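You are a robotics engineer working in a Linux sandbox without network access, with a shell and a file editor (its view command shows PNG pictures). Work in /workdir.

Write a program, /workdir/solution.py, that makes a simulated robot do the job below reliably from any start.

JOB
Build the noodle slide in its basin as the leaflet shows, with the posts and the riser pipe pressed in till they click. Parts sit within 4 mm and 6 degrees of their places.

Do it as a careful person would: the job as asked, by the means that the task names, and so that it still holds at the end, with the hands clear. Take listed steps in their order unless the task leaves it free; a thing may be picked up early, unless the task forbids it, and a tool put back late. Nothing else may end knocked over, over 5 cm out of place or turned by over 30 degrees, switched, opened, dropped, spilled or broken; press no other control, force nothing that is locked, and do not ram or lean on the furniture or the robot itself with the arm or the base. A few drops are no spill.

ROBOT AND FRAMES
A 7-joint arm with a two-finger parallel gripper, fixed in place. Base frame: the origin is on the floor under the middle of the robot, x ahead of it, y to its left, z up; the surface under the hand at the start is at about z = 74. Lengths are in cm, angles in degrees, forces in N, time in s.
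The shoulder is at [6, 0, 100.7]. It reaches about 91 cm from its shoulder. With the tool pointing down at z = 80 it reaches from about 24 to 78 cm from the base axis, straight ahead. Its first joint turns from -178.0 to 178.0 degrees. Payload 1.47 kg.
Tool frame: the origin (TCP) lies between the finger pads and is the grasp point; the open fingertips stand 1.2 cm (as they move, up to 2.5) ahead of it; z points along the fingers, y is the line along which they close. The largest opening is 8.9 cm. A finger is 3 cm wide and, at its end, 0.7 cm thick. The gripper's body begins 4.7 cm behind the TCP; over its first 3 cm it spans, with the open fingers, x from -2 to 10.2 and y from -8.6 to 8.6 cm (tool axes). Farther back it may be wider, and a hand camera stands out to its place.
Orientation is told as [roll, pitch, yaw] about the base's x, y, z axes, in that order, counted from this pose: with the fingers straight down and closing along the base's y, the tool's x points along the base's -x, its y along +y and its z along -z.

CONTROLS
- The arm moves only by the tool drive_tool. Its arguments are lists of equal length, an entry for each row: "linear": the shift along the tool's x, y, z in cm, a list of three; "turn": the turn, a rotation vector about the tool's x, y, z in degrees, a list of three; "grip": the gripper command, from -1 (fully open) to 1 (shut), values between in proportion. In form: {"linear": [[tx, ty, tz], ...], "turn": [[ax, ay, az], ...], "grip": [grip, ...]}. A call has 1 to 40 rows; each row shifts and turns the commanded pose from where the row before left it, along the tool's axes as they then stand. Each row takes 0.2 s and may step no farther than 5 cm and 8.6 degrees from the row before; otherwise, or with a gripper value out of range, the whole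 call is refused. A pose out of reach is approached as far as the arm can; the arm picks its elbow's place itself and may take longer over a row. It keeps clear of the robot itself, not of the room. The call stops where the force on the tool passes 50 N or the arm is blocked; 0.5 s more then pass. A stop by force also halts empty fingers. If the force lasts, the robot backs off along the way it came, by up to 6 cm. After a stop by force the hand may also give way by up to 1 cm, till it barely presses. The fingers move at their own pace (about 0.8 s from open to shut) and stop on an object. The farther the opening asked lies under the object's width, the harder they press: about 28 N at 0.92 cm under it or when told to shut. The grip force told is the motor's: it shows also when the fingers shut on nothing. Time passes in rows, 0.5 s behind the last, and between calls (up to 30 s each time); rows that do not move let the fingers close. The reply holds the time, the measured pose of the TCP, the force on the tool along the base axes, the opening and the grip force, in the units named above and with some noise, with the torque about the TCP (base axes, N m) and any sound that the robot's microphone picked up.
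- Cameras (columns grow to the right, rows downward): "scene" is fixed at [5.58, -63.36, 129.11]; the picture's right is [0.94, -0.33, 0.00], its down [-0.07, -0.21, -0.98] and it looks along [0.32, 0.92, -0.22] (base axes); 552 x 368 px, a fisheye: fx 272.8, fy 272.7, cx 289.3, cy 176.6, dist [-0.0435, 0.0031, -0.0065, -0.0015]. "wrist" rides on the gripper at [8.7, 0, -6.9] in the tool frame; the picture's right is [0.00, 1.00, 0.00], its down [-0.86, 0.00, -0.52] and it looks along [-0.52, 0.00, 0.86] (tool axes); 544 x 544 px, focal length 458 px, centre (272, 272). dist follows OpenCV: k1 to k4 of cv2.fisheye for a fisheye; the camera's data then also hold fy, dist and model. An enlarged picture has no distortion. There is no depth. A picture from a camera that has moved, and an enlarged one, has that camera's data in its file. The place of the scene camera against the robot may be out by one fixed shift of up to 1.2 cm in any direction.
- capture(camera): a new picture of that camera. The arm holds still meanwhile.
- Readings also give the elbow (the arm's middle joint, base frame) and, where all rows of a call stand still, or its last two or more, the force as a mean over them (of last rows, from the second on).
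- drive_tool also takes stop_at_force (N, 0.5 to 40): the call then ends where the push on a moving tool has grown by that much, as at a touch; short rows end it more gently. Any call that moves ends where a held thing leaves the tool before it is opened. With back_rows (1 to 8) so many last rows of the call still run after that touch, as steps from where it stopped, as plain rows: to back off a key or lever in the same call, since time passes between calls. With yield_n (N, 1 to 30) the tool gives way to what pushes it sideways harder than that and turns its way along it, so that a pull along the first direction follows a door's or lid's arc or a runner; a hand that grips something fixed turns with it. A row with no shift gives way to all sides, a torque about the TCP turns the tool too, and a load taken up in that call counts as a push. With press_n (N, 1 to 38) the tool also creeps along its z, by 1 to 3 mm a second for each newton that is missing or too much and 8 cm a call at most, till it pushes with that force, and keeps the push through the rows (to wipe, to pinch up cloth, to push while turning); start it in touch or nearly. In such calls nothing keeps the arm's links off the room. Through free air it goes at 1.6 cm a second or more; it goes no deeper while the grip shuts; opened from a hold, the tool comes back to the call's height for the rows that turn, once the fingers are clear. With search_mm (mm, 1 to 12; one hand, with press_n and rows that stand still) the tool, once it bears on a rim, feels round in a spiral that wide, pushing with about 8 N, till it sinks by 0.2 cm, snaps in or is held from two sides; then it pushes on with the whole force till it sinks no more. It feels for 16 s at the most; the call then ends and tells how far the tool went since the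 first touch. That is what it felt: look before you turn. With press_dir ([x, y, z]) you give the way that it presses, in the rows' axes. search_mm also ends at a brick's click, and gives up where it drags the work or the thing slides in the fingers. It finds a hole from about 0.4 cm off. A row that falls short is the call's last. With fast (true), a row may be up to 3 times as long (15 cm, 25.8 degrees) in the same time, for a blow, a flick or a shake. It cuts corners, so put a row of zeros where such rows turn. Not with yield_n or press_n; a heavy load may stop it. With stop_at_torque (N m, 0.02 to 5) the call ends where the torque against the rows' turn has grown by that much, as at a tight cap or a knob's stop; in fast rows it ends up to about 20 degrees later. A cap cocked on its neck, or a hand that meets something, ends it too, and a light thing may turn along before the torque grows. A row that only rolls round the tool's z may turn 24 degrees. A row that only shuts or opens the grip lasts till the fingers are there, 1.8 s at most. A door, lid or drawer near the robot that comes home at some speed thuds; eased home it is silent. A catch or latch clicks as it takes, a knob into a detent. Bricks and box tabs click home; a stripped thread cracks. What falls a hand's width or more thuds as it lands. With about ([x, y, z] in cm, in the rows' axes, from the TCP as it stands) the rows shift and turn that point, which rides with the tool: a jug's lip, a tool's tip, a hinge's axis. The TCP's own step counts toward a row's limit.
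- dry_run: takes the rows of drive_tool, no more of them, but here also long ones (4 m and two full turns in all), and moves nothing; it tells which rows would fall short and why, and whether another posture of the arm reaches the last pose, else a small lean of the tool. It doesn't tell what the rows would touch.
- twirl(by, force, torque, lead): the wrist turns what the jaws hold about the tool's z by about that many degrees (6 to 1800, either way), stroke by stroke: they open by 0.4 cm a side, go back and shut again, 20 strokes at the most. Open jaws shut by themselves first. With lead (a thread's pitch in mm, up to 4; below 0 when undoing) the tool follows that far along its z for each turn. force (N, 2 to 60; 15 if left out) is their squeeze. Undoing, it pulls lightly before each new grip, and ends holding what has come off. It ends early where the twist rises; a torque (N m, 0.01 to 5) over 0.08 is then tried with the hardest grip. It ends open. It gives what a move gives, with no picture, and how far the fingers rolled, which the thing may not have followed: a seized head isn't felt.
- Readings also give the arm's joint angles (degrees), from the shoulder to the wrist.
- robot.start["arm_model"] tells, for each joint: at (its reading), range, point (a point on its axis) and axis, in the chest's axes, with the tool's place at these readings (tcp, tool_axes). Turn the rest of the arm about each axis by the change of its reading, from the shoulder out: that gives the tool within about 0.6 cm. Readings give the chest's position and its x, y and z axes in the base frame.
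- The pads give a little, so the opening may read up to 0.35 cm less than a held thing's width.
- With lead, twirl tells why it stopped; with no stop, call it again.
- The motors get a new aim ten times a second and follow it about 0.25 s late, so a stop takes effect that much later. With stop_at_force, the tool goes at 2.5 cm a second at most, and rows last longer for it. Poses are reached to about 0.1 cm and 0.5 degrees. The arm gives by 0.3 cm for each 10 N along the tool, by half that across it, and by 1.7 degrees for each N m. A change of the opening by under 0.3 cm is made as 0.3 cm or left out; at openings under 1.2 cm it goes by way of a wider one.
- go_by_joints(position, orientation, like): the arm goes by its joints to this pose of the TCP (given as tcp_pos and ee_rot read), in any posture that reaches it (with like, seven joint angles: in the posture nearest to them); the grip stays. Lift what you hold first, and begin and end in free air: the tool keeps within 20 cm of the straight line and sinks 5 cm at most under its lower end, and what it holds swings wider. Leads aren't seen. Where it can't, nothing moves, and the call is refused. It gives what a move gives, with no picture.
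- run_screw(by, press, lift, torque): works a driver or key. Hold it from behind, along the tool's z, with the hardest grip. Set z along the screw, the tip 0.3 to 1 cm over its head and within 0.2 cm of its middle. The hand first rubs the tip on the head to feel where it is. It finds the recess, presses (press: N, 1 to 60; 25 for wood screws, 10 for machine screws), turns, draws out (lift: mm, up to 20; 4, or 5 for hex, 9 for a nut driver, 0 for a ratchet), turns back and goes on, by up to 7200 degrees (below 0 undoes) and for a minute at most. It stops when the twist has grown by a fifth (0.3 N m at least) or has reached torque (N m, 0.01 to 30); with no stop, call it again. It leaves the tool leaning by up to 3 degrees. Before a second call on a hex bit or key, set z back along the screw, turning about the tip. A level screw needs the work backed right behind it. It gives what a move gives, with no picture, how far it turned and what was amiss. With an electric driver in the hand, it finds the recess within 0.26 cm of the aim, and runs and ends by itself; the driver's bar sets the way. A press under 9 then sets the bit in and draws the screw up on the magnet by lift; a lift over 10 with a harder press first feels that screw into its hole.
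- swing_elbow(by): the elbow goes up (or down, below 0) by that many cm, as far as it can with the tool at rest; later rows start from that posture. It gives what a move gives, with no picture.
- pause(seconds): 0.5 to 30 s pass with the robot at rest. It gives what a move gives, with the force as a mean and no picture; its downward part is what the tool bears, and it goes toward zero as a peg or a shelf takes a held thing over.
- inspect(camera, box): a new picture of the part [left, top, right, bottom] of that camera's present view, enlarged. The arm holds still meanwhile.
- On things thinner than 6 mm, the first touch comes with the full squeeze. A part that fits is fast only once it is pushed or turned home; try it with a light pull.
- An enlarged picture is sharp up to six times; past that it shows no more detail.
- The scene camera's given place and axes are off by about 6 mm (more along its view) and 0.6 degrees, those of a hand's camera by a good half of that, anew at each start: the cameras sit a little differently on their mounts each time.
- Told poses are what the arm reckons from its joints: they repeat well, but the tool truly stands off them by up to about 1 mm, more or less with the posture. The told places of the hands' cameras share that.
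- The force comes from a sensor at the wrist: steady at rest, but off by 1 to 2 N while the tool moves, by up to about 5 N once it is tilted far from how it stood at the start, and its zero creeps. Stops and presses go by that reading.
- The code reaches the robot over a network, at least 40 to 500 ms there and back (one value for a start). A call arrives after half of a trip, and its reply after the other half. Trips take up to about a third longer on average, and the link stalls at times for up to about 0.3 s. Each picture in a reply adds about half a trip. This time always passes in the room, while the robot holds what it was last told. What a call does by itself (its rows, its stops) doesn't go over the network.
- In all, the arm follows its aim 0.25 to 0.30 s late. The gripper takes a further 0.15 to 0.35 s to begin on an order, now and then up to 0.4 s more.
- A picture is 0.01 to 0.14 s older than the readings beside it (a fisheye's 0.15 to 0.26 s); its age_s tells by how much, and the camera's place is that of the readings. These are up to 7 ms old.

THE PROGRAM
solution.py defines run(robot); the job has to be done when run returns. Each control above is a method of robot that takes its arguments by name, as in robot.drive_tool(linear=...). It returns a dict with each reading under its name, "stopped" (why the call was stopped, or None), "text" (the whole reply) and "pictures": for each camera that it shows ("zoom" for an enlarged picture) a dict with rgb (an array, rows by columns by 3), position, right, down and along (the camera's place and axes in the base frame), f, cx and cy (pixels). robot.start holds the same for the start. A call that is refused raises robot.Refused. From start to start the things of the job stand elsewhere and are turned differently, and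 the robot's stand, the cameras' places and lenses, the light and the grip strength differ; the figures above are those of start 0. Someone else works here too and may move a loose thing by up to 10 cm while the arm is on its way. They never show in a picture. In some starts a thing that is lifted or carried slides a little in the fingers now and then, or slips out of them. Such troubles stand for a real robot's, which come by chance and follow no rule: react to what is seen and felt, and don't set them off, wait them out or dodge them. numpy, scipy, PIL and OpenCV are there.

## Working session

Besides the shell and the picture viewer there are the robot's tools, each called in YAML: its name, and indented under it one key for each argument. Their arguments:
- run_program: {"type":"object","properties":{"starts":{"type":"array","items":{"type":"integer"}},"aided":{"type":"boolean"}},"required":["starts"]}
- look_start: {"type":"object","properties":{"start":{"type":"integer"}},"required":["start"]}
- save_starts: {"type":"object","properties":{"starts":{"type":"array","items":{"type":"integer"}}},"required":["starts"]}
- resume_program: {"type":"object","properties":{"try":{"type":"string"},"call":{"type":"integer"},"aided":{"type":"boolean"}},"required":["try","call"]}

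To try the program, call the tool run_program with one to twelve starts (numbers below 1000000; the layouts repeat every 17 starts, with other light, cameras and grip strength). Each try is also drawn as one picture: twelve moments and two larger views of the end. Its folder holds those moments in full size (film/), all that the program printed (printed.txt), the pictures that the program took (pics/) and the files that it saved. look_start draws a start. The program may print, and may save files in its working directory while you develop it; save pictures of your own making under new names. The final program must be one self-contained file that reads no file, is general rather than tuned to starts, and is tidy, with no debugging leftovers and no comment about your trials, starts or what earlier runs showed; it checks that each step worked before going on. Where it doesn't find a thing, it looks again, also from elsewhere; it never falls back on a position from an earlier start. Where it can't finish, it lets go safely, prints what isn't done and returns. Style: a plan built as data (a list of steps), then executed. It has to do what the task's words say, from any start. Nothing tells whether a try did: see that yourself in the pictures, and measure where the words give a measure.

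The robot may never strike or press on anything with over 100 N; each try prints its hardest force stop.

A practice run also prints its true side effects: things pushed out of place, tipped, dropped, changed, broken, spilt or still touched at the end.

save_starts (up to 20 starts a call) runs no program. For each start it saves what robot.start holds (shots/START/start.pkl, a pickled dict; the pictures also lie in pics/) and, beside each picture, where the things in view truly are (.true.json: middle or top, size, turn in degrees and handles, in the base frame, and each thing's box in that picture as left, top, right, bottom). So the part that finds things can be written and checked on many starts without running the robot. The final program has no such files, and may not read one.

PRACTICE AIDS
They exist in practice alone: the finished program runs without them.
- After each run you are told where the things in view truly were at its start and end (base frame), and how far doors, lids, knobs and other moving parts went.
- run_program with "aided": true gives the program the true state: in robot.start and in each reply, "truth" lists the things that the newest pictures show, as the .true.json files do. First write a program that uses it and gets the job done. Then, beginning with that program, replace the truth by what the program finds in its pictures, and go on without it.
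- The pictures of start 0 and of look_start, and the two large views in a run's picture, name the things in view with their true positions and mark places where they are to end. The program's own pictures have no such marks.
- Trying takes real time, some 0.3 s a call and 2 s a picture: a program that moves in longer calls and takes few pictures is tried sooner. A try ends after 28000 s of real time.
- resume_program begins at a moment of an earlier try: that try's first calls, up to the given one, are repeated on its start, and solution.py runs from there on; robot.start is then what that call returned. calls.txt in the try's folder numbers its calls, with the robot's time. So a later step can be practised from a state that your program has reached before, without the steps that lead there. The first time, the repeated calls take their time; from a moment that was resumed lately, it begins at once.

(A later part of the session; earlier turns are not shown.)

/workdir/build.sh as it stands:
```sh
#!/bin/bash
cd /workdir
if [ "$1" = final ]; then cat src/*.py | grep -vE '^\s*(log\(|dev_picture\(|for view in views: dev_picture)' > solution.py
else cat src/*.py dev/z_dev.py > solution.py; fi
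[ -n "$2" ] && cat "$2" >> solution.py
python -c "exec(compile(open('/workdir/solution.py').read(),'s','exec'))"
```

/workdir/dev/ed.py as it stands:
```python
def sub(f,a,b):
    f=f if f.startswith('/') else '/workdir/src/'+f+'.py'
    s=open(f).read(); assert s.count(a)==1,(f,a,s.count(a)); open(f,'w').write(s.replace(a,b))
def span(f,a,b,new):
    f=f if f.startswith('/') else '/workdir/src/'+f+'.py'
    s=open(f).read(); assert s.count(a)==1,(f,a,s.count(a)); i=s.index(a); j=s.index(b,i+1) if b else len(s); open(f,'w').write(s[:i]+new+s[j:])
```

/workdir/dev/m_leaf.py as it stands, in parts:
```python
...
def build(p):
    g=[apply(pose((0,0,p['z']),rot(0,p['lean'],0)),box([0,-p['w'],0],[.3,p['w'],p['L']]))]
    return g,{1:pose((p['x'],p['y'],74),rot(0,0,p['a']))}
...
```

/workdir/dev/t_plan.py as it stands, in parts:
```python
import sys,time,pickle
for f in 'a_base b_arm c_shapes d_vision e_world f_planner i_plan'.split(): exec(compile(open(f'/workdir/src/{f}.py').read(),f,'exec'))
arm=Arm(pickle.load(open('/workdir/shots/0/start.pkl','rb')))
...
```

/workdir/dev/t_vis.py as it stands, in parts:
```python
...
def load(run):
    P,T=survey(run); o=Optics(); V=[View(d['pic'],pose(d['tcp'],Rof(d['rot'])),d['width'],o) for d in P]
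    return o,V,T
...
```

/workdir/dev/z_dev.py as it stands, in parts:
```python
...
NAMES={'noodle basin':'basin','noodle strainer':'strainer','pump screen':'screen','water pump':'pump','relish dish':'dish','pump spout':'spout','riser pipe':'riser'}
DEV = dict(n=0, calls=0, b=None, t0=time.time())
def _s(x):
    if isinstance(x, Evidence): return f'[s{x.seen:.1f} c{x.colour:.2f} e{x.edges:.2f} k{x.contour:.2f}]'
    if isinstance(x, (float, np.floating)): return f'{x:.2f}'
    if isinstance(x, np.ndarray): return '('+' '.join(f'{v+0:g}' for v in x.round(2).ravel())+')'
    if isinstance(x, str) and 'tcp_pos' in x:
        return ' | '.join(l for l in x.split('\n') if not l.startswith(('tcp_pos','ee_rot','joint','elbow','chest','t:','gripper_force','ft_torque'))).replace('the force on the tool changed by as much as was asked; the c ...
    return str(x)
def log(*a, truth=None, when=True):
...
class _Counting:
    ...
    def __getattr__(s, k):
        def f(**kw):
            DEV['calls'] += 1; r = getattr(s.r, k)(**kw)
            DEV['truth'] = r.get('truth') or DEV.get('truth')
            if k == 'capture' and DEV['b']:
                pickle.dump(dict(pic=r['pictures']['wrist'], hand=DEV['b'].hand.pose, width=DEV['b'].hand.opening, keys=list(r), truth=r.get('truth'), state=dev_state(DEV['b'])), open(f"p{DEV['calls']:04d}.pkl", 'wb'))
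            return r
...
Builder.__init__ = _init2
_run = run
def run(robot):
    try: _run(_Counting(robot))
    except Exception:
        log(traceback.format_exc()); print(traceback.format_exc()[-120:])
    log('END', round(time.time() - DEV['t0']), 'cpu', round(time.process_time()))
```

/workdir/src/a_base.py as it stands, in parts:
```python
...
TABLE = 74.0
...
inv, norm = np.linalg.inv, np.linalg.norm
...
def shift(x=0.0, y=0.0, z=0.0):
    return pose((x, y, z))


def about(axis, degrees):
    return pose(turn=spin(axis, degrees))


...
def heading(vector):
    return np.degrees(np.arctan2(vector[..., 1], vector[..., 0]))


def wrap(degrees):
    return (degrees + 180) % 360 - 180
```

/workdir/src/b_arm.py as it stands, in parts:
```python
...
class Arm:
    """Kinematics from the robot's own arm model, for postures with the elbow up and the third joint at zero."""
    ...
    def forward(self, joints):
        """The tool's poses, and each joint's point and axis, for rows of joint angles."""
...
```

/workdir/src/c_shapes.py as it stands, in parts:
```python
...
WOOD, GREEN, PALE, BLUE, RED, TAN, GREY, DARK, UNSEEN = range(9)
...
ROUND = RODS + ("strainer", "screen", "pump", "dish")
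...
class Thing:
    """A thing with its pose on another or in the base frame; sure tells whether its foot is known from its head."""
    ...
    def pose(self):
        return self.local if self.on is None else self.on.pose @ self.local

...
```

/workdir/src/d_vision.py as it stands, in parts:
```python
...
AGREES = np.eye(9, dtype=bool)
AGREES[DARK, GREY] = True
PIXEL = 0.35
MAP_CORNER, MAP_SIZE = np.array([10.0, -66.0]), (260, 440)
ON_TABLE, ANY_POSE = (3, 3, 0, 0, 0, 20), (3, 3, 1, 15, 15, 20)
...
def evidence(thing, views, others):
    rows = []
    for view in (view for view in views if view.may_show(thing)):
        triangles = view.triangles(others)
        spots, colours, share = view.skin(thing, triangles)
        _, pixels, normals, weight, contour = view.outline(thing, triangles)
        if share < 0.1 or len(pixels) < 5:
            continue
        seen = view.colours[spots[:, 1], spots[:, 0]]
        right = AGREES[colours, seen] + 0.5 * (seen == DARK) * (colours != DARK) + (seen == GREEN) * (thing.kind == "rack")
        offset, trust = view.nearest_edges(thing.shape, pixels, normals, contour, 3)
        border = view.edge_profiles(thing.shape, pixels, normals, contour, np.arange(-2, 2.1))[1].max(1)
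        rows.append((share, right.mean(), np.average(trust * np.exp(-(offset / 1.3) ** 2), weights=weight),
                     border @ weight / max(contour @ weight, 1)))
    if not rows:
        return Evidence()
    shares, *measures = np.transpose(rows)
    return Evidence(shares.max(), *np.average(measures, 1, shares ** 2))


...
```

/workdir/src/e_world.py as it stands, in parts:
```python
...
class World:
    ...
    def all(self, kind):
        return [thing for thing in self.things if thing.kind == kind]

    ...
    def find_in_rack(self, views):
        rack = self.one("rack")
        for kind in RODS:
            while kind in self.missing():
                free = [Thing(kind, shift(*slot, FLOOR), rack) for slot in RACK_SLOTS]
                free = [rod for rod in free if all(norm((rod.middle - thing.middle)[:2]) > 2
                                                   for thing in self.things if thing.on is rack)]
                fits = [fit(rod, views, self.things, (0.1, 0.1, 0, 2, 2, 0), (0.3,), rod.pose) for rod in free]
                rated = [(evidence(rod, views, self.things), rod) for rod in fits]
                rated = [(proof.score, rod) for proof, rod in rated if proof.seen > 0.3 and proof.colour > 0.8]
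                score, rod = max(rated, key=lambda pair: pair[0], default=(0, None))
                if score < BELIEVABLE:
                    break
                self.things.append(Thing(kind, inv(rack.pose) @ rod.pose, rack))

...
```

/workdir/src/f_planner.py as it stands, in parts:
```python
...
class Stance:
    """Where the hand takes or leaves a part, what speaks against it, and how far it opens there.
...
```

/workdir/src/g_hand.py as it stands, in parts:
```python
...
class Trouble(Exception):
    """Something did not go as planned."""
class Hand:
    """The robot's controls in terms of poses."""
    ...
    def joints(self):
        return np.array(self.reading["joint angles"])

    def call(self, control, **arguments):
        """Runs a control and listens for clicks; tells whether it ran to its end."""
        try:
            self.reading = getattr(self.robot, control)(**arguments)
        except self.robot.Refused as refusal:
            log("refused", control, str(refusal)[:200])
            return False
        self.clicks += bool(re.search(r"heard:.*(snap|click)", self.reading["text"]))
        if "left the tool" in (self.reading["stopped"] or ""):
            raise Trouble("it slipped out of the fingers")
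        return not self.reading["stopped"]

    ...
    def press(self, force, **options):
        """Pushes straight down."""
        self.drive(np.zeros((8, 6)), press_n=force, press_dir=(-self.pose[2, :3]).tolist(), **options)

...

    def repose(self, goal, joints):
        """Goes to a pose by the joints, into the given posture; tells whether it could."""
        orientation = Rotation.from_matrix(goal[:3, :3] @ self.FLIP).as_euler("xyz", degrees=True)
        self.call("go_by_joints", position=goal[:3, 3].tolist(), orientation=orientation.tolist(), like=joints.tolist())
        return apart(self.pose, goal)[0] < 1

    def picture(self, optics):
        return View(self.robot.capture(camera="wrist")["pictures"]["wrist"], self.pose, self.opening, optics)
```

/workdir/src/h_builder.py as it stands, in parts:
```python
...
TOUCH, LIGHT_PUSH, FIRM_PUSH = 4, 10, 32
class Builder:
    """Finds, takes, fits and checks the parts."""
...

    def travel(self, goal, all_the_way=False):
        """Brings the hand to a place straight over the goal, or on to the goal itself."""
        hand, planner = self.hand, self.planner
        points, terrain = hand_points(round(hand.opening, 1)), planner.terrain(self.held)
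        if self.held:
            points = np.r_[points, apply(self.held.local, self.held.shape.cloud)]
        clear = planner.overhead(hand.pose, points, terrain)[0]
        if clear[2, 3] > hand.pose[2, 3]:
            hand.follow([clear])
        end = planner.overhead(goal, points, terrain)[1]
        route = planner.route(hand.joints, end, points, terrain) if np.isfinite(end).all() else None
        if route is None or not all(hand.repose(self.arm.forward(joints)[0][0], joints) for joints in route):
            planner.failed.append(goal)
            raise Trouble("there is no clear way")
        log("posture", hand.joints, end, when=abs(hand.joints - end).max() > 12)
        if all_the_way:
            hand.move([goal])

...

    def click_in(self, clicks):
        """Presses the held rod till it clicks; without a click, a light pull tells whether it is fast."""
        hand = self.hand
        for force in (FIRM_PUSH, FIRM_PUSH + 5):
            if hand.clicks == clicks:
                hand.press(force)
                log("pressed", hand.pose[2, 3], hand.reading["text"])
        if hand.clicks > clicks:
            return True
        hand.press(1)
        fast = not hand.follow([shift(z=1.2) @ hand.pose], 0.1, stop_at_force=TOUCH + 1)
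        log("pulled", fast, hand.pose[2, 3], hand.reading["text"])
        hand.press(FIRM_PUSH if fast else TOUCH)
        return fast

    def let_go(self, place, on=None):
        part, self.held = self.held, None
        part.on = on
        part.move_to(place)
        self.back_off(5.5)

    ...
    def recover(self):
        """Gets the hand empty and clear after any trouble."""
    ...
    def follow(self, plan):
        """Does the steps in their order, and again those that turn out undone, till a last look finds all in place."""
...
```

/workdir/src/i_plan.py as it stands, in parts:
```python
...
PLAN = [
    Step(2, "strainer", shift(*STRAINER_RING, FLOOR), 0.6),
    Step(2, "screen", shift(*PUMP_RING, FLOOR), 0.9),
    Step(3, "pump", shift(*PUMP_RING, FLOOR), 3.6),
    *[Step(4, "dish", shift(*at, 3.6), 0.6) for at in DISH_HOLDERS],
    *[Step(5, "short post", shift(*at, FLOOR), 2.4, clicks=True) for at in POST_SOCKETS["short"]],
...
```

```bash
cd /workdir; grep -h END runs/017_*/log.txt; grep -E "posture|refused|pulled" runs/017_*/log.txt | cut -c9-260; echo; grep -n -B3 -A3 "no clear way" runs/017_start3/log.txt | cut -c1-250; echo; awk '/STEP riser/{f=1} f' runs/017_start6/log.txt | cut -c1-250 | head -60
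```

```text
#709 1419s END 1797 cpu 263
#616 1076s END 1407 cpu 186
#743 1376s END 1887 cpu 260
#584 1077s END 1485 cpu 189
#557 1193s END 1581 cpu 153
#809 1670s END 1987 cpu 240
_start1/log.txt:#44 94s posture (-31.4 -2.3 -12.7 138.1 -0.7 44.3 7.1) (-44.02 -2.43 0 138.3 0.02 44.13 6.67)
_start1/log.txt:#106 204s posture (6 2.2 17.6 122.6 -0.8 55.2 -5.6) (23.45 2.16 0 122.41 0.01 55.44 -6.2)
_start1/log.txt:#117 230s posture (21.4 -1.2 31.5 129.6 0.9 51.5 0.9) (52.96 -1.02 0 129.69 0.01 51.34 1.61)
_start1/log.txt:#265 521s pulled False 80.81 F: [0.1, -0.5, -0.5] | w: 1.99
_start1/log.txt:#385 808s pulled False 80.92 F: [0.2, -0.4, -0.5] | w: 1.99
_start2/log.txt:#273 486s posture (-35.1 2.1 -21 164.2 -63.4 -38 17.8) (-56.2 2.12 0 164.26 -63.1 -37.57 17.24)
_start2/log.txt:#296 530s pulled False 80.81 F: [1.1, 0.7, -0.2] | w: 2.0
_start3/log.txt:#40 85s posture (-4.6 -1.9 -17.3 125.7 -0.6 56.2 -26.7) (-22.02 -1.95 0 125.84 -0.01 56.11 -27.41)
_start3/log.txt:#89 165s refused go_by_joints it found no way there; nothing moved
_start3/log.txt:#231 418s refused go_by_joints it found no way there; nothing moved
_start3/log.txt:#285 520s pulled False 80.70 F: [-0.6, -0.3, -0.7] | w: 1.95
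_start3/log.txt:#414 770s pulled False 80.73 F: [-0.8, 0.5, -0.2] | w: 2.0
_start5/log.txt:#224 483s pulled True 80.00 F: [2.3, 2.7, 0.5] | w: 1.99 | stopped in row 8: touch
_start5/log.txt:#294 640s pulled True 79.64 F: [2.4, 1.8, 0.6] | w: 1.96 | stopped in row 5: touch
_start5/log.txt:#549 1183s posture (0.4 0.7 -13.6 86.8 0.2 92.3 71.2) (-13.13 0.92 0 86.5 0 92.58 71.38)
_start6/log.txt:#41 95s posture (-13.8 -2.2 -16.8 126 -0.5 56 2.4) (-30.52 -1.92 0 125.81 0 56.12 2)
_start6/log.txt:#196 405s posture (32.9 -2.2 -12.4 137.3 -0.6 44.6 -60.5) (20.46 -2.01 0 137.21 0.01 44.8 -60.86)
_start6/log.txt:#278 573s refused go_by_joints it found no way there; nothing moved
_start6/log.txt:#318 664s refused go_by_joints it found no way there; nothing moved
_start6/log.txt:#359 759s refused go_by_joints it found no way there; nothing moved
_start6/log.txt:#374 797s posture (-67.4 3.8 13 90 -1.3 71.3 0.6) (-55.05 3.89 0 89.89 -0.01 71.22 0.04)
_start6/log.txt:#398 842s refused go_by_joints it found no way there; nothing moved
_start6/log.txt:#439 926s refused go_by_joints it found no way there; nothing moved
_start6/log.txt:#442 931s refused go_by_joints it found no way there; nothing moved
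_start6/log.txt:#481 1020s refused go_by_joints it found no way there; nothing moved
_start6/log.txt:#558 1173s refused go_by_joints it found no way there; nothing moved

39-#83 157s lowered (0.01 -0.01 0.05) F: [-0.4, 0.2, 0.7] | w: 0.75 | stopped in row 16: touch
40-#86 160s check screen (-0.04 -0.03 0.04 -0.12 0.06 0.78) [s0.9 c0.99 e0.52 k0.20] [s0.9 c0.99 e0.71 k0.19] TRUE-EST (-0.01 -0.08 0.1) tilt 0
41-#89 165s refused go_by_joints it found no way there; nothing moved
42:#89 165s TROUBLE there is no clear way F: [-0.4, 0.2, 0.1] | w: 3.27
43-#94 172s update pump (0.02 0.03 0) [s1.0 c0.97 e0.82 k0.98] TRUE-EST (-0.12 0.01 -0.05) tilt 0
44-#94 172s STEP pump 2.38 2.50 0 goal
45-#98 177s update pump (-0.02 -0.03 0) [s1.0 c0.99 e0.66 k0.86] TRUE-EST (-0.11 0.04 -0.05) tilt 0
--
99-#223 408s update short post (0.02 -0.08 0) [s1.0 c0.95 e0.84 k1.00] TRUE-EST (-0.14 0.07 0) tilt 90
100-#227 414s gripped short post 2.00 F: [-0.3, -0.1, -0.8] | mean force: [-0.34, -0.5, -0.73] | w: 2.0
101-#231 418s refused go_by_joints it found no way there; nothing moved
102:#231 418s TROUBLE there is no clear way F: [-0.4, -0.7, -1.0] | w: 2.0
103-#249 452s match short post (33.71 -44.14 75) 90.00 [s1.0 c0.90 e0.81 k1.00] TRUE-EST (-0.01 0.04 0) tilt 90
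104-#249 452s match short post (33.71 -44.13 74.96) 90.09 [s1.0 c0.90 e0.82 k1.00] TRUE-EST (-0.01 0.03 0.04) tilt 90
105-#249 452s update medium post (-0.1 0.18 0) [s0.7 c0.90 e0.81 k0.99] TRUE-EST (-0.02 -0.14 -0.05) tilt 0

#670 1411s STEP riser 1.22 1.60 0 goal
#674 1420s update riser (0.06 0.01 0) [s1.0 c0.18 e0.83 k0.30]
#674 1420s TROUBLE the riser is not where it was F: [0.4, 1.0, 0.0] | w: 3.96
#686 1440s searched []
#690 1449s update riser (0.04 -0.04 0) [s1.0 c0.85 e0.92 k0.18]
#690 1449s STEP riser 1.22 1.60 0 goal
#694 1458s update riser (0.04 -0.01 0) [s1.0 c0.18 e0.91 k0.32]
#694 1458s TROUBLE the riser is not where it was F: [0.6, 0.9, 0.1] | w: 4.0
#706 1478s searched []
#710 1486s update riser (0.05 -0.06 0) [s1.0 c0.82 e0.92 k0.21]
#710 1486s STEP riser 1.22 1.60 0 goal
#714 1495s update riser (0.01 0.03 0) [s1.0 c0.23 e0.84 k0.31]
#714 1495s TROUBLE the riser is not where it was F: [0.4, 0.7, 0.5] | w: 4.04
#726 1516s searched []
#730 1524s update riser (0.04 -0.04 0) [s1.0 c0.85 e0.93 k0.21]
#730 1524s STEP riser 1.22 1.60 0 goal
#734 1533s update riser (0.04 -0.01 0) [s1.0 c0.17 e0.91 k0.29]
#734 1533s TROUBLE the riser is not where it was F: [0.4, 1.0, 0.4] | w: 3.96
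#746 1553s searched []
#750 1561s update riser (0.04 -0.04 0) [s1.0 c0.81 e0.91 k0.22]
#750 1561s STEP riser 1.12 1.60 0 goal
#754 1569s update riser (0.04 0.01 0) [s1.0 c0.20 e0.90 k0.22]
#754 1569s TROUBLE the riser is not where it was F: [0.2, 0.9, 0.5] | w: 5.0
#766 1589s searched []
#770 1598s update riser (0.02 -0.05 0) [s1.0 c0.85 e0.92 k0.17]
#770 1598s STEP riser 1.22 1.60 0 goal
#774 1606s update riser (0.05 0 0) [s1.0 c0.20 e0.92 k0.29]
#774 1606s TROUBLE the riser is not where it was F: [0.2, 1.0, 0.4] | w: 4.04
#786 1626s searched []
#790 1635s update riser (0.04 -0.04 0) [s1.0 c0.85 e0.93 k0.21]
#790 1635s STEP riser 1.22 1.60 0 goal
#794 1643s update riser (0.03 -0.01 0) [s1.0 c0.21 e0.91 k0.31]
#794 1643s TROUBLE the riser is not where it was F: [0.3, 0.9, 0.1] | w: 4.04
#806 1664s searched []
#809 1670s END 1987 cpu 240
```

```bash
cd /workdir; grep -nE "STEP|TROUBLE|refused" runs/017_start6/log.txt | cut -c1-200 | head -50;  sed -n '/STEP short post/,+14p' runs/017_start5/log.txt | grep -E "STEP|lowered|searched|pressed|pulled|held" | cut -c1-220; cat dev/mm.py; python dev/mm.py 017_start6 670 674 690
```

```text
19:#43 96s STEP strainer 2.21 0.60 0 goal
21:#47 104s TROUBLE the strainer is not where it was F: [0.5, 0.0, 0.0] | w: 2.96
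27:#62 137s STEP strainer 2.21 0.60 0 goal
37:#85 178s STEP screen 4.57 0.85 0 goal
49:#111 228s STEP pump 2.38 2.50 0 goal
60:#136 280s STEP dish 2.28 4.50 0 goal
72:#160 328s STEP dish 2.30 4.50 0 goal
75:#168 345s TROUBLE it slipped out of the fingers F: [0.4, 0.5, 0.0] | w: 3.12 | stopped in row 5: the held thing left the tool; the commanded pose is now the measured one
86:#185 382s STEP dish 2.49 4.50 0 goal
99:#209 427s STEP dish 2.92 4.50 0 goal
111:#235 475s STEP short post 15.58 2.00 0 stage 90
119:#264 547s STEP short post 8.03 2.00 60 goal
122:#278 573s refused go_by_joints it found no way there; nothing moved
123:#278 573s TROUBLE there is no clear way F: [0.7, 0.3, -0.2] | w: 2.0
128:#304 638s STEP short post 8.20 2.00 60 goal
131:#318 664s refused go_by_joints it found no way there; nothing moved
132:#318 664s TROUBLE there is no clear way F: [0.7, 0.6, -0.8] | w: 1.96
137:#344 732s STEP short post 8.90 2.00 60 goal
140:#359 759s refused go_by_joints it found no way there; nothing moved
141:#359 759s TROUBLE there is no clear way F: [0.5, 0.8, -0.3] | w: 1.96
147:#385 816s STEP short post 8.67 2.00 60 goal
150:#398 842s refused go_by_joints it found no way there; nothing moved
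151:#398 842s TROUBLE there is no clear way F: [0.3, 0.9, -0.6] | w: 2.0
156:#424 898s STEP short post 9.39 2.00 60 goal
159:#439 926s refused go_by_joints it found no way there; nothing moved
160:#439 926s TROUBLE there is no clear way F: [0.1, 0.9, -0.3] | w: 2.0
161:#442 931s refused go_by_joints it found no way there; nothing moved
166:#466 992s STEP short post 9.61 2.00 60 goal
169:#481 1020s refused go_by_joints it found no way there; nothing moved
170:#481 1020s TROUBLE there is no clear way F: [0.2, 1.0, -0.3] | w: 2.0
175:#507 1080s STEP short post 9.78 2.00 60 goal
185:#542 1144s STEP short post 8.38 2.00 60 goal
188:#558 1173s refused go_by_joints it found no way there; nothing moved
189:#558 1173s TROUBLE there is no clear way F: [0.4, 0.7, -0.2] | w: 2.0
194:#583 1224s STEP short post 7.74 2.00 60 goal
204:#613 1286s STEP medium post 1.76 2.00 15 goal
216:#643 1360s STEP medium post 1.96 2.00 15 goal
226:#670 1411s STEP riser 1.22 1.60 0 goal
228:#674 1420s TROUBLE the riser is not where it was F: [0.4, 1.0, 0.0] | w: 3.96
231:#690 1449s STEP riser 1.22 1.60 0 goal
233:#694 1458s TROUBLE the riser is not where it was F: [0.6, 0.9, 0.1] | w: 4.0
236:#710 1486s STEP riser 1.22 1.60 0 goal
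238:#714 1495s TROUBLE the riser is not where it was F: [0.4, 0.7, 0.5] | w: 4.04
241:#730 1524s STEP riser 1.22 1.60 0 goal
243:#734 1533s TROUBLE the riser is not where it was F: [0.4, 1.0, 0.4] | w: 3.96
246:#750 1561s STEP riser 1.12 1.60 0 goal
248:#754 1569s TROUBLE the riser is not where it was F: [0.2, 0.9, 0.5] | w: 5.0
251:#770 1598s STEP riser 1.22 1.60 0 goal
253:#774 1606s TROUBLE the riser is not where it was F: [0.2, 1.0, 0.4] | w: 4.04
256:#790 1635s STEP riser 1.22 1.60 0 goal
#197 408s STEP short post 8.30 2.00 60 goal
#215 444s held (-0.09 -0.06 0.11 0.07 -0.37 0.24) [s0.9 c0.93 e0.82 k0.99] TRUE-EST (0.07 0.03 0.01) tilt 180
#217 448s held (0.01 -0.02 -0.01 -0.04 0.14 0.07) [s0.9 c0.96 e0.89 k0.96] TRUE-EST (-0.01 0.11 0.06) tilt 180
#219 453s lowered (0.01 0.05 2.11) F: [0.2, 0.5, 0.2] | w: 1.99 | stopped in row 11: touch
#220 472s searched (-0.17 -0.08 0.01) F: [3.9, 8.5, 5.4] | mean force: [0.31, -0.15, 7.26] | w: 1.99 | the tool went since the first touch: [-0.24, -0.08, -0.01]
#221 475s pressed 79.35 F: [-3.7, 8.4, 31.8] | mean force: [-2.08, 8.5, 26.79] | w: 1.99
#222 478s pressed 79.34 F: [-6.0, 8.2, 37.2] | mean force: [-5.77, 8.12, 36.69] | w: 1.99
#224 483s pulled True 80.00 F: [2.3, 2.7, 0.5] | w: 1.99 | stopped in row 8: touch
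#238 507s STEP short post 15.98 2.00 15 stage 90
#267 580s STEP short post 7.05 2.00 60 goal
#284 614s held (-0.02 -0.06 0.02 -0.56 -1.2 0.85) [s1.0 c0.94 e0.88 k0.98] TRUE-EST (0.06 0.02 0.06) tilt 178
#286 619s held (0.03 0 -0.05 -0.17 0.19 0.16) [s0.9 c0.96 e0.90 k1.00] TRUE-EST (0.11 0.01 0.04) tilt 180
#290 630s lowered (0.07 -0.06 0.12) F: [1.0, 0.7, 0.4] | w: 1.99 | stopped in row 28: touch
#291 633s pressed 79.38 F: [-2.6, 2.3, 23.3] | mean force: [-2.58, 2.43, 20.75] | w: 1.99
#292 635s pressed 79.37 F: [-6.6, 1.8, 36.7] | mean force: [-6.23, 1.83, 36.03] | w: 1.99
#294 640s pulled True 79.64 F: [2.4, 1.8, 0.6] | w: 1.96 | stopped in row 5: touch
#302 655s STEP medium post 1.92 2.00 15 goal
import sys,cv2,numpy as np,os
run=sys.argv[1]; ims=[]
for n in sys.argv[2:]:
    f=f'/workdir/runs/{run}/v{int(n):04d}.png'
    if not os.path.exists(f):
        import pickle; im=pickle.load(open(f'/workdir/runs/{run}/p{int(n):04d}.pkl','rb'))['pic']['rgb'][...,::-1].copy()
    else: im=cv2.imread(f)
    cv2.putText(im,n,(5,20),0,0.7,(255,255,255),2); ims.append(im)
c=3 if len(ims)!=4 else 2
while len(ims)>c and len(ims)%c: ims.append(ims[0]*0)
cv2.imwrite('/workdir/pics/a.png',np.vstack([np.hstack(ims[i:i+c]) for i in range(0,len(ims),c)]))
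```

View /workdir/pics/a.png

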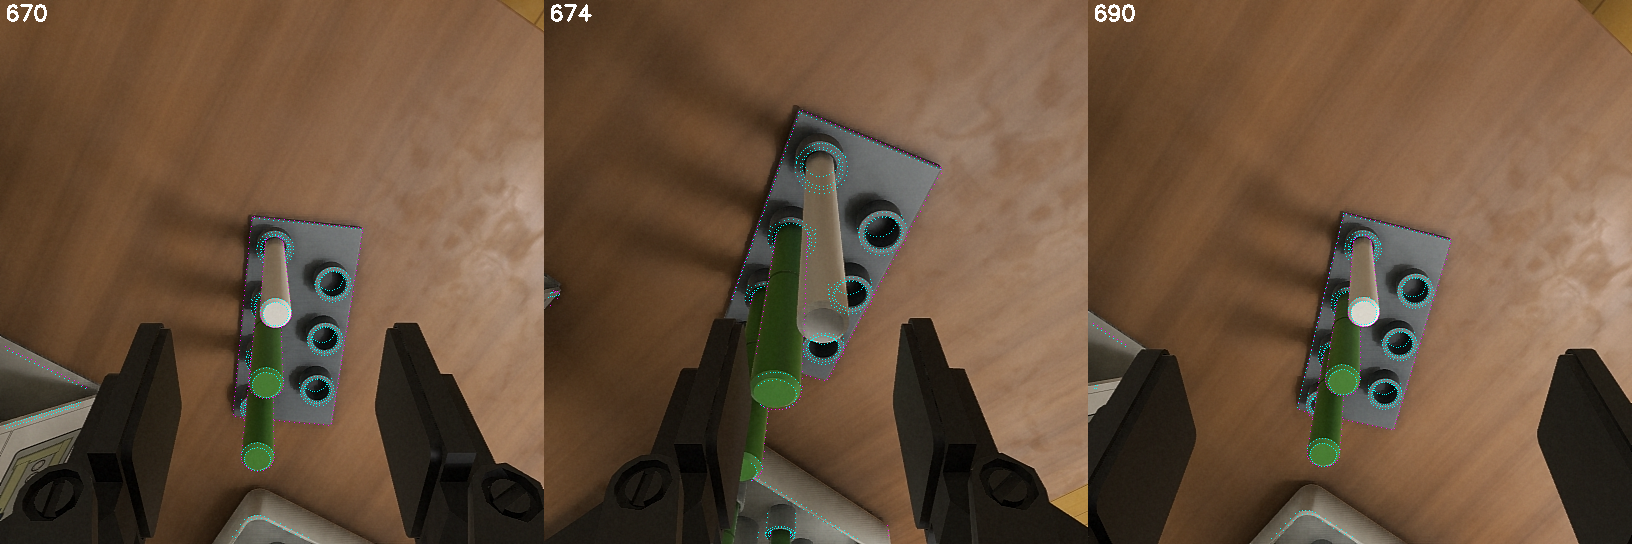

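```bash
cd /workdir/dev; cat > resume.sh <<'EOF'
#!/bin/bash
# resume.sh RUN N : dev build that goes on from picture N of RUN
cd /workdir
python - "$1" "$2" > /tmp/res.py <<'PY'
import sys,pickle,base64
d=pickle.load(open(f'/workdir/runs/{sys.argv[1]}/p{int(sys.argv[2]):04d}.pkl','rb'))
print(f'''
import base64
def _resume(self):
    s = pickle.loads(base64.b64decode({base64.b64encode(pickle.dumps(d['state']))!r})); w = self.world
    w.optics.mount, w.optics.white, w.table = s['mount'], s['white'], s['table']
    w.things = [Thing(k, l, sure=u) for (k, l, _), u in zip(s['things'], s['sure'])]
    for t, (_, _, on) in zip(w.things, s['things']):
        t.on = self.hand if on == 'hand' else None if on is None else w.things[on]
        if on == 'hand': self.held = t
    self.done = {{PLAN[i]: w.things[j] for i, j in s['done'].items()}}
    self.hand.grip = 1.0 if self.held else 1 - 2 * self.hand.opening / 8.89
    self.stance = Stance(opening=self.hand.opening)
    if self.held: self.recover()
    else: self.hand.follow([shift(z=5) @ self.hand.pose])
Builder.find_everything = _resume
''')
PY
[ -n "$3" ] && cat "$3" >> /tmp/res.py
./build.sh dev /tmp/res.py
EOF
chmod +x resume.sh; python - <<'EOF'
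from ed import *
span('h_builder','    def click_in(','    def let_go(','''    def click_in(self, clicks):
        """Presses the held rod till there is one more click than so many; tells whether it came."""
        hand = self.hand
        for force in (FIRM_PUSH, FIRM_PUSH + 5):
            if hand.clicks == clicks:
                hand.press(force)
                log("pressed", hand.pose[2, 3], hand.reading["text"])
        return hand.clicks > clicks

''')
sub('d_vision','''        right = AGREES[colours, seen] + 0.5 * (seen == DARK) * (colours != DARK) + (seen == GREEN) * (thing.kind == "rack")
''','''        right = np.maximum(AGREES[colours, seen], [EXCUSES.get((thing.kind, one), 0.5 * (one == DARK)) for one in seen])
''')
sub('d_vision','''PIXEL = 0.35
''','''EXCUSES = {("rack", GREEN): 1, ("riser", WOOD): 0.75}
PIXEL = 0.35
''')
sub('e_world','proof.colour > 0.8]','proof.colour > 0.72]')
sub('g_hand','''            log("refused", control, str(refusal)[:200])''','''            log("refused", control, str(refusal)[:200], self.joints, self.pose[:3, 3], *(np.array(arguments[k]) for k in ("like", "position") if k in arguments))''')
sub('/workdir/dev/z_dev.py','''            DEV['truth'] = r.get('truth') or DEV.get('truth')
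''','''            DEV['truth'] = r.get('truth') or DEV.get('truth')
            if k == 'capture' and r.get('truth'): DEV.setdefault('truths', []).append(r['truth'])
''')
sub('/workdir/dev/z_dev.py','''    log('END',''','''    if DEV.get('truths'): verify()
    log('END',''')
sub('/workdir/dev/z_dev.py','''_run = run
''','''def verify():
    T = [o for t in DEV['truths'][::-1] for o in t]; name = lambda o: NAMES.get(o['name'], o['name'])
    o = next(o for o in T if name(o) == 'basin'); B = shift(*o['centre'][:2], TABLE) @ about(Z, o['yaw']); out = []; worst = [0, 0]
    for s in PLAN:
        t = Thing(s.kind, B @ s.place); o = next((o for o in T if name(o) == s.kind and norm(o['centre'] - t.middle) < 2.5), None)
        if o is None: out.append(s.kind + ' MISSING'); continue
        d = norm(o['centre'] - t.middle); a = max(o['tilt'], 0 if s.kind in ROUND else abs(wrap(o['yaw'] - heading(t.pose[:3, 0]))))
        worst = [max(worst[0], d), max(worst[1], a)]
        if d > 0.25 or a > 3: out.append(f"{s.kind} {_s(o['centre'] - t.middle)} {a:.0f}deg")
    log('VERIFY', f'worst {worst[0]:.2f} cm {worst[1]:.1f} deg', *out); print('VERIFY', f'{worst[0]:.2f} cm {worst[1]:.1f} deg', *out)
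_run = run
''')
EOF
ls ../runs/017_start6/p02[5-7]*; cat > /tmp/stop.py <<'EOF'
_rec = Builder.recover
def _rec2(self):
    DEV['rec'] = DEV.get('rec', 0) + 1
    if DEV['rec'] > 1: raise SystemError
    _rec(self)
Builder.recover = _rec2
EOF
./resume.sh 017_start6 264 /tmp/stop.py
```

```text
../runs/017_start6/p0251.pkl
../runs/017_start6/p0261.pkl
../runs/017_start6/p0264.pkl
../runs/017_start6/p0270.pkl
```

resume_program:
  try: "017_start6"
  call: 264
  aided: true

```text
start 6: the program ran to its end; ended at 679 s after 62 calls; force stops 0; side effects: somen post low0 is still touched; picture: runs/018_start6/film.png
truly, at the start (base frame, cm): noodle basin middle [44.9, 15.7, 76.1], turned -90.0 degrees; long chute middle [45.2, 64.2, 76.7], turned 72.0 degrees; short chute middle [58.3, 63.2, 76.5], turned 80.0 degrees; long chute middle [48.1, 44.9, 76.7], turned 15.0 degrees; relish dish middle [32.1, 39.0, 75.6], turned -14.0 degrees; relish dish middle [30.8, 46.7, 75.6], turned 21.0 degrees; relish dish middle [32.9, 56.6, 75.6], turned -83.0 degrees; pump screen middle [36.1, -8.9, 75.8], turned 0.0 degrees; water pump middle [39.4, -33.3, 77.6], turned 155.0 degrees; pump spout middle [31.2, 67.5, 75.8], turned -32.0 degrees; noodle strainer middle [39.8, -19.7, 76.2], turned 149.0 degrees; short post middle [64.1, -0.3, 75.0], turned 58.0 degrees; short post middle [48.1, -8.3, 75.0], turned -152.0 degrees; medium post middle [61.3, -24.8, 80.0], turned -66.0 degrees; medium post middle [61.0, -11.3, 80.0], turned -66.0 degrees; tall post middle [63.0, -15.8, 82.3], turned -66.0 degrees
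truly, at the end (base frame, cm): noodle basin middle [44.9, 15.7, 76.1], turned -90.0 degrees; long chute middle [45.2, 64.2, 76.7], turned 72.0 degrees; short chute middle [58.3, 63.2, 76.5], turned 80.0 degrees; long chute middle [48.1, 44.9, 76.7], turned 15.0 degrees; relish dish middle [44.9, 9.3, 79.2], turned 25.0 degrees; relish dish middle [45.0, 14.5, 79.2], turned -14.0 degrees; relish dish middle [45.0, 19.7, 79.2], turned -128.0 degrees; pump screen middle [51.9, 29.2, 76.6], turned 40.0 degrees; water pump middle [51.9, 29.2, 78.4], turned -129.0 degrees; pump spout middle [31.2, 67.5, 75.8], turned -32.0 degrees; noodle strainer middle [38.7, 26.9, 77.0], turned -91.0 degrees; short post middle [38.5, -41.9, 93.8], turned 175.0 degrees; short post middle [48.1, -8.3, 75.0], turned -152.0 degrees; medium post middle [61.3, -24.8, 80.0], turned -66.0 degrees; medium post middle [61.0, -11.3, 80.0], turned -66.0 degrees; tall post middle [63.0, -15.8, 82.3], turned -66.0 degrees
Trying again: there is no clear way.
Trying again: there is no clear way.
.py", line 1979, in _rec2
    if DEV['rec'] > 1: raise SystemError
                       ^^^^^^^^^^^^^^^^^
SystemError

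VERIFY 0.10 cm 0.0 deg short post MISSING short post MISSING medium post MISSING medium post MISSING riser MISSING tall post MISSING tall post MISSING long chute MISSING short chute MISSING long chute MISSING spout MISSING
```

```bash
cd /workdir; grep -E "STEP|refused|TROUBLE" runs/018_start6/log.txt | cut -c1-300; python -c "
import pickle; print(pickle.load(open('shots/0/start.pkl','rb'))['arm_model']['range'])"
```

```text
#7 560s STEP short post 8.00 2.00 60 goal
#21 586s refused go_by_joints it found no way there; nothing moved (-19.8 6.5 -3.3 142.6 73.3 -54.8 -11.4) (36.3 -38.46 100.71) (0.58 -1.03 -1.15 129.16 41.65 13.28 2.04) (63.48 -1.67 100.14)
#21 586s TROUBLE there is no clear way F: [1.0, 0.5, -0.1] | w: 2.0
#47 651s STEP short post 8.18 2.00 60 goal
#62 678s refused go_by_joints it found no way there; nothing moved (-19.7 17.6 -3.2 136.5 75.7 -54.2 -15.1) (38.16 -39.31 95.29) (12.06 4.31 -1.3 132.01 26.37 8.81 -25.76) (62.05 9 93.94)
#62 678s TROUBLE there is no clear way F: [0.5, 0.6, -0.5] | w: 2.0
[[-175.0, 175.0], [-116.0, 118.0], [-175.0, 175.0], [-3.0, 181.0], [-175.0, 175.0], [-95.0, 178.0], [-175.0, 175.0]]
```

```bash
cd /workdir/dev; python - <<'EOF'
from lib import *
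arm=Arm(pickle.load(open('/workdir/shots/0/start.pkl','rb')))
for a,b in [((-19.8,6.5,-3.3,142.6,73.3,-54.8,-11.4),(0.58,-1.03,-1.15,129.16,41.65,13.28,2.04)),((-19.7,17.6,-3.2,136.5,75.7,-54.2,-15.1),(12.06,4.31,-1.3,132.01,26.37,8.81,-25.76))]:
    P=arm.forward(np.linspace(a,b,9))[0][:,:3,3]; print(P.round(1).tolist())
EOF
```

```text
[[36.3, -38.5, 100.7], [42.2, -36.4, 100.0], [47.9, -33.3, 99.7], [52.9, -29.2, 99.5], [57.1, -24.4, 99.5], [60.3, -18.9, 99.6], [62.4, -13.2, 99.8], [63.5, -7.4, 100.0], [63.5, -1.7, 100.1]]
[[38.2, -39.3, 95.2], [45.2, -36.1, 94.8], [51.5, -31.4, 94.6], [56.8, -25.5, 94.5], [60.8, -18.8, 94.5], [63.3, -11.5, 94.5], [64.3, -4.2, 94.4], [63.8, 2.7, 94.2], [62.1, 9.0, 93.9]]
```

```bash
cd /workdir; sed -n 282,286p runs/018_start6/calls.txt; cat > /tmp/probe.py <<'EOF'

def run(robot):
    hand, arm = Hand(robot), Arm(robot.start)
    hand.grip = 1.0
    a = hand.joints; print(a)
    b = np.array([0.58,-1.03,-1.15,129.16,41.65,13.28,2.04])
    def go(q, tag):
        t=hand.reading['t']; ok = hand.repose(arm.forward(q)[0][0], q); print(tag, ok, q.round().tolist(), '->', hand.joints.round().tolist(), round(hand.reading['t']-t,1))
        return ok
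    for s in (1, 0.9, 0.8, 0.7, 0.5, 0.25):
        if go(a + s*(b-a), s): go(a, 'back')
    for j6 in (0, 5, 20, 30, 45):
        q = b.copy(); q[5] = j6; q[1] -= j6/3
        if go(q, f'j6 {j6}'): go(a, 'back')
    for s in (0.25,0.5,0.75,1,1.25): go(a + s*(b-a), f'chain {s}')
EOF
./build.sh final /tmp/probe.py
```

```text
282 582.9 s drive_tool
283 584.3 s drive_tool
284 586.0 s go_by_joints
285 588.6 s pause
286 591.0 s drive_tool
```

resume_program:
  try: "018_start6"
  call: 284

```text
start 6: the program ran to its end; ended at 609 s after 20 calls; force stops 0; side effects: somen post low0 is still touched; picture: runs/019_start6/film.png
truly, at the start (base frame, cm): noodle basin middle [44.9, 15.7, 76.1], turned -90.0 degrees; long chute middle [45.2, 64.2, 76.7], turned 72.0 degrees; short chute middle [58.3, 63.2, 76.5], turned 80.0 degrees; long chute middle [48.1, 44.9, 76.7], turned 15.0 degrees; relish dish middle [32.1, 39.0, 75.6], turned -14.0 degrees; relish dish middle [30.8, 46.7, 75.6], turned 21.0 degrees; relish dish middle [32.9, 56.6, 75.6], turned -83.0 degrees; pump screen middle [36.1, -8.9, 75.8], turned 0.0 degrees; water pump middle [39.4, -33.3, 77.6], turned 155.0 degrees; pump spout middle [31.2, 67.5, 75.8], turned -32.0 degrees; noodle strainer middle [39.8, -19.7, 76.2], turned 149.0 degrees; short post middle [64.1, -0.3, 75.0], turned 58.0 degrees; short post middle [48.1, -8.3, 75.0], turned -152.0 degrees; medium post middle [61.3, -24.8, 80.0], turned -66.0 degrees; medium post middle [61.0, -11.3, 80.0], turned -66.0 degrees; tall post middle [63.0, -15.8, 82.3], turned -66.0 degrees
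truly, at the end (base frame, cm): noodle basin middle [44.9, 15.7, 76.1], turned -90.0 degrees; long chute middle [45.2, 64.2, 76.7], turned 72.0 degrees; short chute middle [58.3, 63.2, 76.5], turned 80.0 degrees; long chute middle [48.1, 44.9, 76.7], turned 15.0 degrees; relish dish middle [44.9, 9.3, 79.2], turned 25.0 degrees; relish dish middle [45.0, 14.5, 79.2], turned -14.0 degrees; relish dish middle [45.0, 19.7, 79.2], turned -128.0 degrees; pump screen middle [51.9, 29.2, 76.6], turned 40.0 degrees; water pump middle [51.9, 29.2, 78.4], turned -129.0 degrees; pump spout middle [31.2, 67.5, 75.8], turned -32.0 degrees; noodle strainer middle [38.7, 26.9, 77.0], turned -91.0 degrees; short post middle [61.7, 9.3, 97.8], turned -39.0 degrees; short post middle [48.1, -8.3, 75.0], turned -152.0 degrees; medium post middle [61.3, -24.8, 80.0], turned -66.0 degrees; medium post middle [61.0, -11.3, 80.0], turned -66.0 degrees; tall post middle [63.0, -15.8, 82.3], turned -66.0 degrees
[-19.8   6.5  -3.3 142.6  73.3 -54.8 -11.4]
1 False [1.0, -1.0, -1.0, 129.0, 42.0, 13.0, 2.0] -> [-20.0, 6.0, -3.0, 143.0, 73.0, -55.0, -11.0] 0.0
0.9 False [-1.0, -0.0, -1.0, 131.0, 45.0, 6.0, 1.0] -> [-20.0, 6.0, -3.0, 143.0, 73.0, -55.0, -11.0] 0.0
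0.8 True [-3.0, 0.0, -2.0, 132.0, 48.0, -0.0, -1.0] -> [-10.0, 0.0, 4.0, 132.0, 47.0, -1.0, 1.0] 3.6
back False [-20.0, 6.0, -3.0, 143.0, 73.0, -55.0, -11.0] -> [-10.0, 0.0, 4.0, 132.0, 47.0, -1.0, 1.0] 0.0
0.7 True [-6.0, 1.0, -2.0, 133.0, 51.0, -7.0, -2.0] -> [-11.0, 1.0, 4.0, 133.0, 49.0, -7.0, 0.0] 1.5
back True [-20.0, 6.0, -3.0, 143.0, 73.0, -55.0, -11.0] -> [-16.0, 6.0, -8.0, 143.0, 73.0, -54.0, -11.0] 2.1
0.5 True [-10.0, 3.0, -2.0, 136.0, 57.0, -21.0, -5.0] -> [-11.0, 3.0, -1.0, 136.0, 58.0, -21.0, -6.0] 2.5
back True [-20.0, 6.0, -3.0, 143.0, 73.0, -55.0, -11.0] -> [-15.0, 6.0, -9.0, 143.0, 73.0, -54.0, -11.0] 1.8
0.25 True [-15.0, 5.0, -3.0, 139.0, 65.0, -38.0, -8.0] -> [-12.0, 4.0, -5.0, 140.0, 65.0, -37.0, -8.0] 1.4
back True [-20.0, 6.0, -3.0, 143.0, 73.0, -55.0, -11.0] -> [-14.0, 6.0, -9.0, 143.0, 73.0, -54.0, -11.0] 1.4
j6 0 False [1.0, -1.0, -1.0, 129.0, 42.0, 0.0, 2.0] -> [-14.0, 6.0, -9.0, 143.0, 73.0, -54.0, -11.0] 0.0
j6 5 False [1.0, -3.0, -1.0, 129.0, 42.0, 5.0, 2.0] -> [-14.0, 6.0, -9.0, 143.0, 73.0, -54.0, -11.0] 0.0
j6 20 False [1.0, -8.0, -1.0, 129.0, 42.0, 20.0, 2.0] -> [-14.0, 6.0, -9.0, 143.0, 73.0, -54.0, -11.0] 0.0
j6 30 False [1.0, -11.0, -1.0, 129.0, 42.0, 30.0, 2.0] -> [-14.0, 6.0, -9.0, 143.0, 73.0, -54.0, -11.0] 0.0
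j6 45 False [1.0, -16.0, -1.0, 129.0, 42.0, 45.0, 2.0] -> [-14.0, 6.0, -9.0, 143.0, 73.0, -54.0, -11.0] 0.0
chain 0.25 True [-15.0, 5.0, -3.0, 139.0, 65.0, -38.0, -8.0] -> [-12.0, 5.0, -6.0, 139.0, 66.0, -38.0, -8.0] 3.1
chain 0.5 True [-10.0, 3.0, -2.0, 136.0, 57.0, -21.0, -5.0] -> [-10.0, 3.0, -2.0, 136.0, 57.0, -21.0, -4.0] 1.5
chain 0.75 True [-5.0, 1.0, -2.0, 133.0, 50.0, -4.0, -1.0] -> [-6.0, 1.0, -0.0, 133.0, 47.0, -4.0, 1.0] 1.4
chain 1 True [1.0, -1.0, -1.0, 129.0, 42.0, 13.0, 2.0] -> [-3.0, -1.0, 2.0, 129.0, 41.0, 13.0, 3.0] 1.4
chain 1.25 True [6.0, -3.0, -1.0, 126.0, 34.0, 30.0, 5.0] -> [-0.0, -3.0, 5.0, 126.0, 34.0, 31.0, 5.0] 1.6
```

```bash
cd /workdir; cat runs/019_start6/printed.txt
```

```text
[-19.8   6.5  -3.3 142.6  73.3 -54.8 -11.4]
1 False [1.0, -1.0, -1.0, 129.0, 42.0, 13.0, 2.0] -> [-20.0, 6.0, -3.0, 143.0, 73.0, -55.0, -11.0] 0.0
0.9 False [-1.0, -0.0, -1.0, 131.0, 45.0, 6.0, 1.0] -> [-20.0, 6.0, -3.0, 143.0, 73.0, -55.0, -11.0] 0.0
0.8 True [-3.0, 0.0, -2.0, 132.0, 48.0, -0.0, -1.0] -> [-10.0, 0.0, 4.0, 132.0, 47.0, -1.0, 1.0] 3.6
back False [-20.0, 6.0, -3.0, 143.0, 73.0, -55.0, -11.0] -> [-10.0, 0.0, 4.0, 132.0, 47.0, -1.0, 1.0] 0.0
0.7 True [-6.0, 1.0, -2.0, 133.0, 51.0, -7.0, -2.0] -> [-11.0, 1.0, 4.0, 133.0, 49.0, -7.0, 0.0] 1.5
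back True [-20.0, 6.0, -3.0, 143.0, 73.0, -55.0, -11.0] -> [-16.0, 6.0, -8.0, 143.0, 73.0, -54.0, -11.0] 2.1
0.5 True [-10.0, 3.0, -2.0, 136.0, 57.0, -21.0, -5.0] -> [-11.0, 3.0, -1.0, 136.0, 58.0, -21.0, -6.0] 2.5
back True [-20.0, 6.0, -3.0, 143.0, 73.0, -55.0, -11.0] -> [-15.0, 6.0, -9.0, 143.0, 73.0, -54.0, -11.0] 1.8
0.25 True [-15.0, 5.0, -3.0, 139.0, 65.0, -38.0, -8.0] -> [-12.0, 4.0, -5.0, 140.0, 65.0, -37.0, -8.0] 1.4
back True [-20.0, 6.0, -3.0, 143.0, 73.0, -55.0, -11.0] -> [-14.0, 6.0, -9.0, 143.0, 73.0, -54.0, -11.0] 1.4
j6 0 False [1.0, -1.0, -1.0, 129.0, 42.0, 0.0, 2.0] -> [-14.0, 6.0, -9.0, 143.0, 73.0, -54.0, -11.0] 0.0
j6 5 False [1.0, -3.0, -1.0, 129.0, 42.0, 5.0, 2.0] -> [-14.0, 6.0, -9.0, 143.0, 73.0, -54.0, -11.0] 0.0
j6 20 False [1.0, -8.0, -1.0, 129.0, 42.0, 20.0, 2.0] -> [-14.0, 6.0, -9.0, 143.0, 73.0, -54.0, -11.0] 0.0
j6 30 False [1.0, -11.0, -1.0, 129.0, 42.0, 30.0, 2.0] -> [-14.0, 6.0, -9.0, 143.0, 73.0, -54.0, -11.0] 0.0
j6 45 False [1.0, -16.0, -1.0, 129.0, 42.0, 45.0, 2.0] -> [-14.0, 6.0, -9.0, 143.0, 73.0, -54.0, -11.0] 0.0
chain 0.25 True [-15.0, 5.0, -3.0, 139.0, 65.0, -38.0, -8.0] -> [-12.0, 5.0, -6.0, 139.0, 66.0, -38.0, -8.0] 3.1
chain 0.5 True [-10.0, 3.0, -2.0, 136.0, 57.0, -21.0, -5.0] -> [-10.0, 3.0, -2.0, 136.0, 57.0, -21.0, -4.0] 1.5
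chain 0.75 True [-5.0, 1.0, -2.0, 133.0, 50.0, -4.0, -1.0] -> [-6.0, 1.0, -0.0, 133.0, 47.0, -4.0, 1.0] 1.4
chain 1 True [1.0, -1.0, -1.0, 129.0, 42.0, 13.0, 2.0] -> [-3.0, -1.0, 2.0, 129.0, 41.0, 13.0, 3.0] 1.4
chain 1.25 True [6.0, -3.0, -1.0, 126.0, 34.0, 30.0, 5.0] -> [-0.0, -3.0, 5.0, 126.0, 34.0, 31.0, 5.0] 1.6
```

```bash
cd /workdir/dev; python - <<'EOF'
from ed import *
span('g_hand','    def repose(','    def picture(','''    def repose(self, goal, joints):
        """Goes to a pose by the joints, into the given posture; tells whether the robot found a way there."""
        orientation = Rotation.from_matrix(goal[:3, :3] @ self.FLIP).as_euler("xyz", degrees=True)
        before = self.reading
        arrived = self.call("go_by_joints", position=goal[:3, 3].tolist(), orientation=orientation.tolist(),
                            like=joints.tolist())
        if not arrived and self.reading is not before:
            raise Trouble("the arm was held up on its way")
        return arrived

''')
sub('h_builder','''    def travel(self''','''    def swing(self, joints, halvings=3):
        """Goes to a posture, by halves where the robot finds no way for the whole; tells whether it got there."""
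        if self.hand.repose(self.arm.forward(joints)[0][0], joints):
            return True
        return halvings > 0 and all(self.swing(some, halvings - 1) for some in ((self.hand.joints + joints) / 2, joints))

    def travel(self''')
sub('h_builder','''not all(hand.repose(self.arm.forward(joints)[0][0], joints) for joints in route):''','''not all(map(self.swing, route)):''')
sub('h_builder','when=abs(hand.joints - end).max() > 12','when=abs(hand.joints - end)[3:].max() > 8')
EOF
cd ..; ./build.sh
```

```text
(no output)
```

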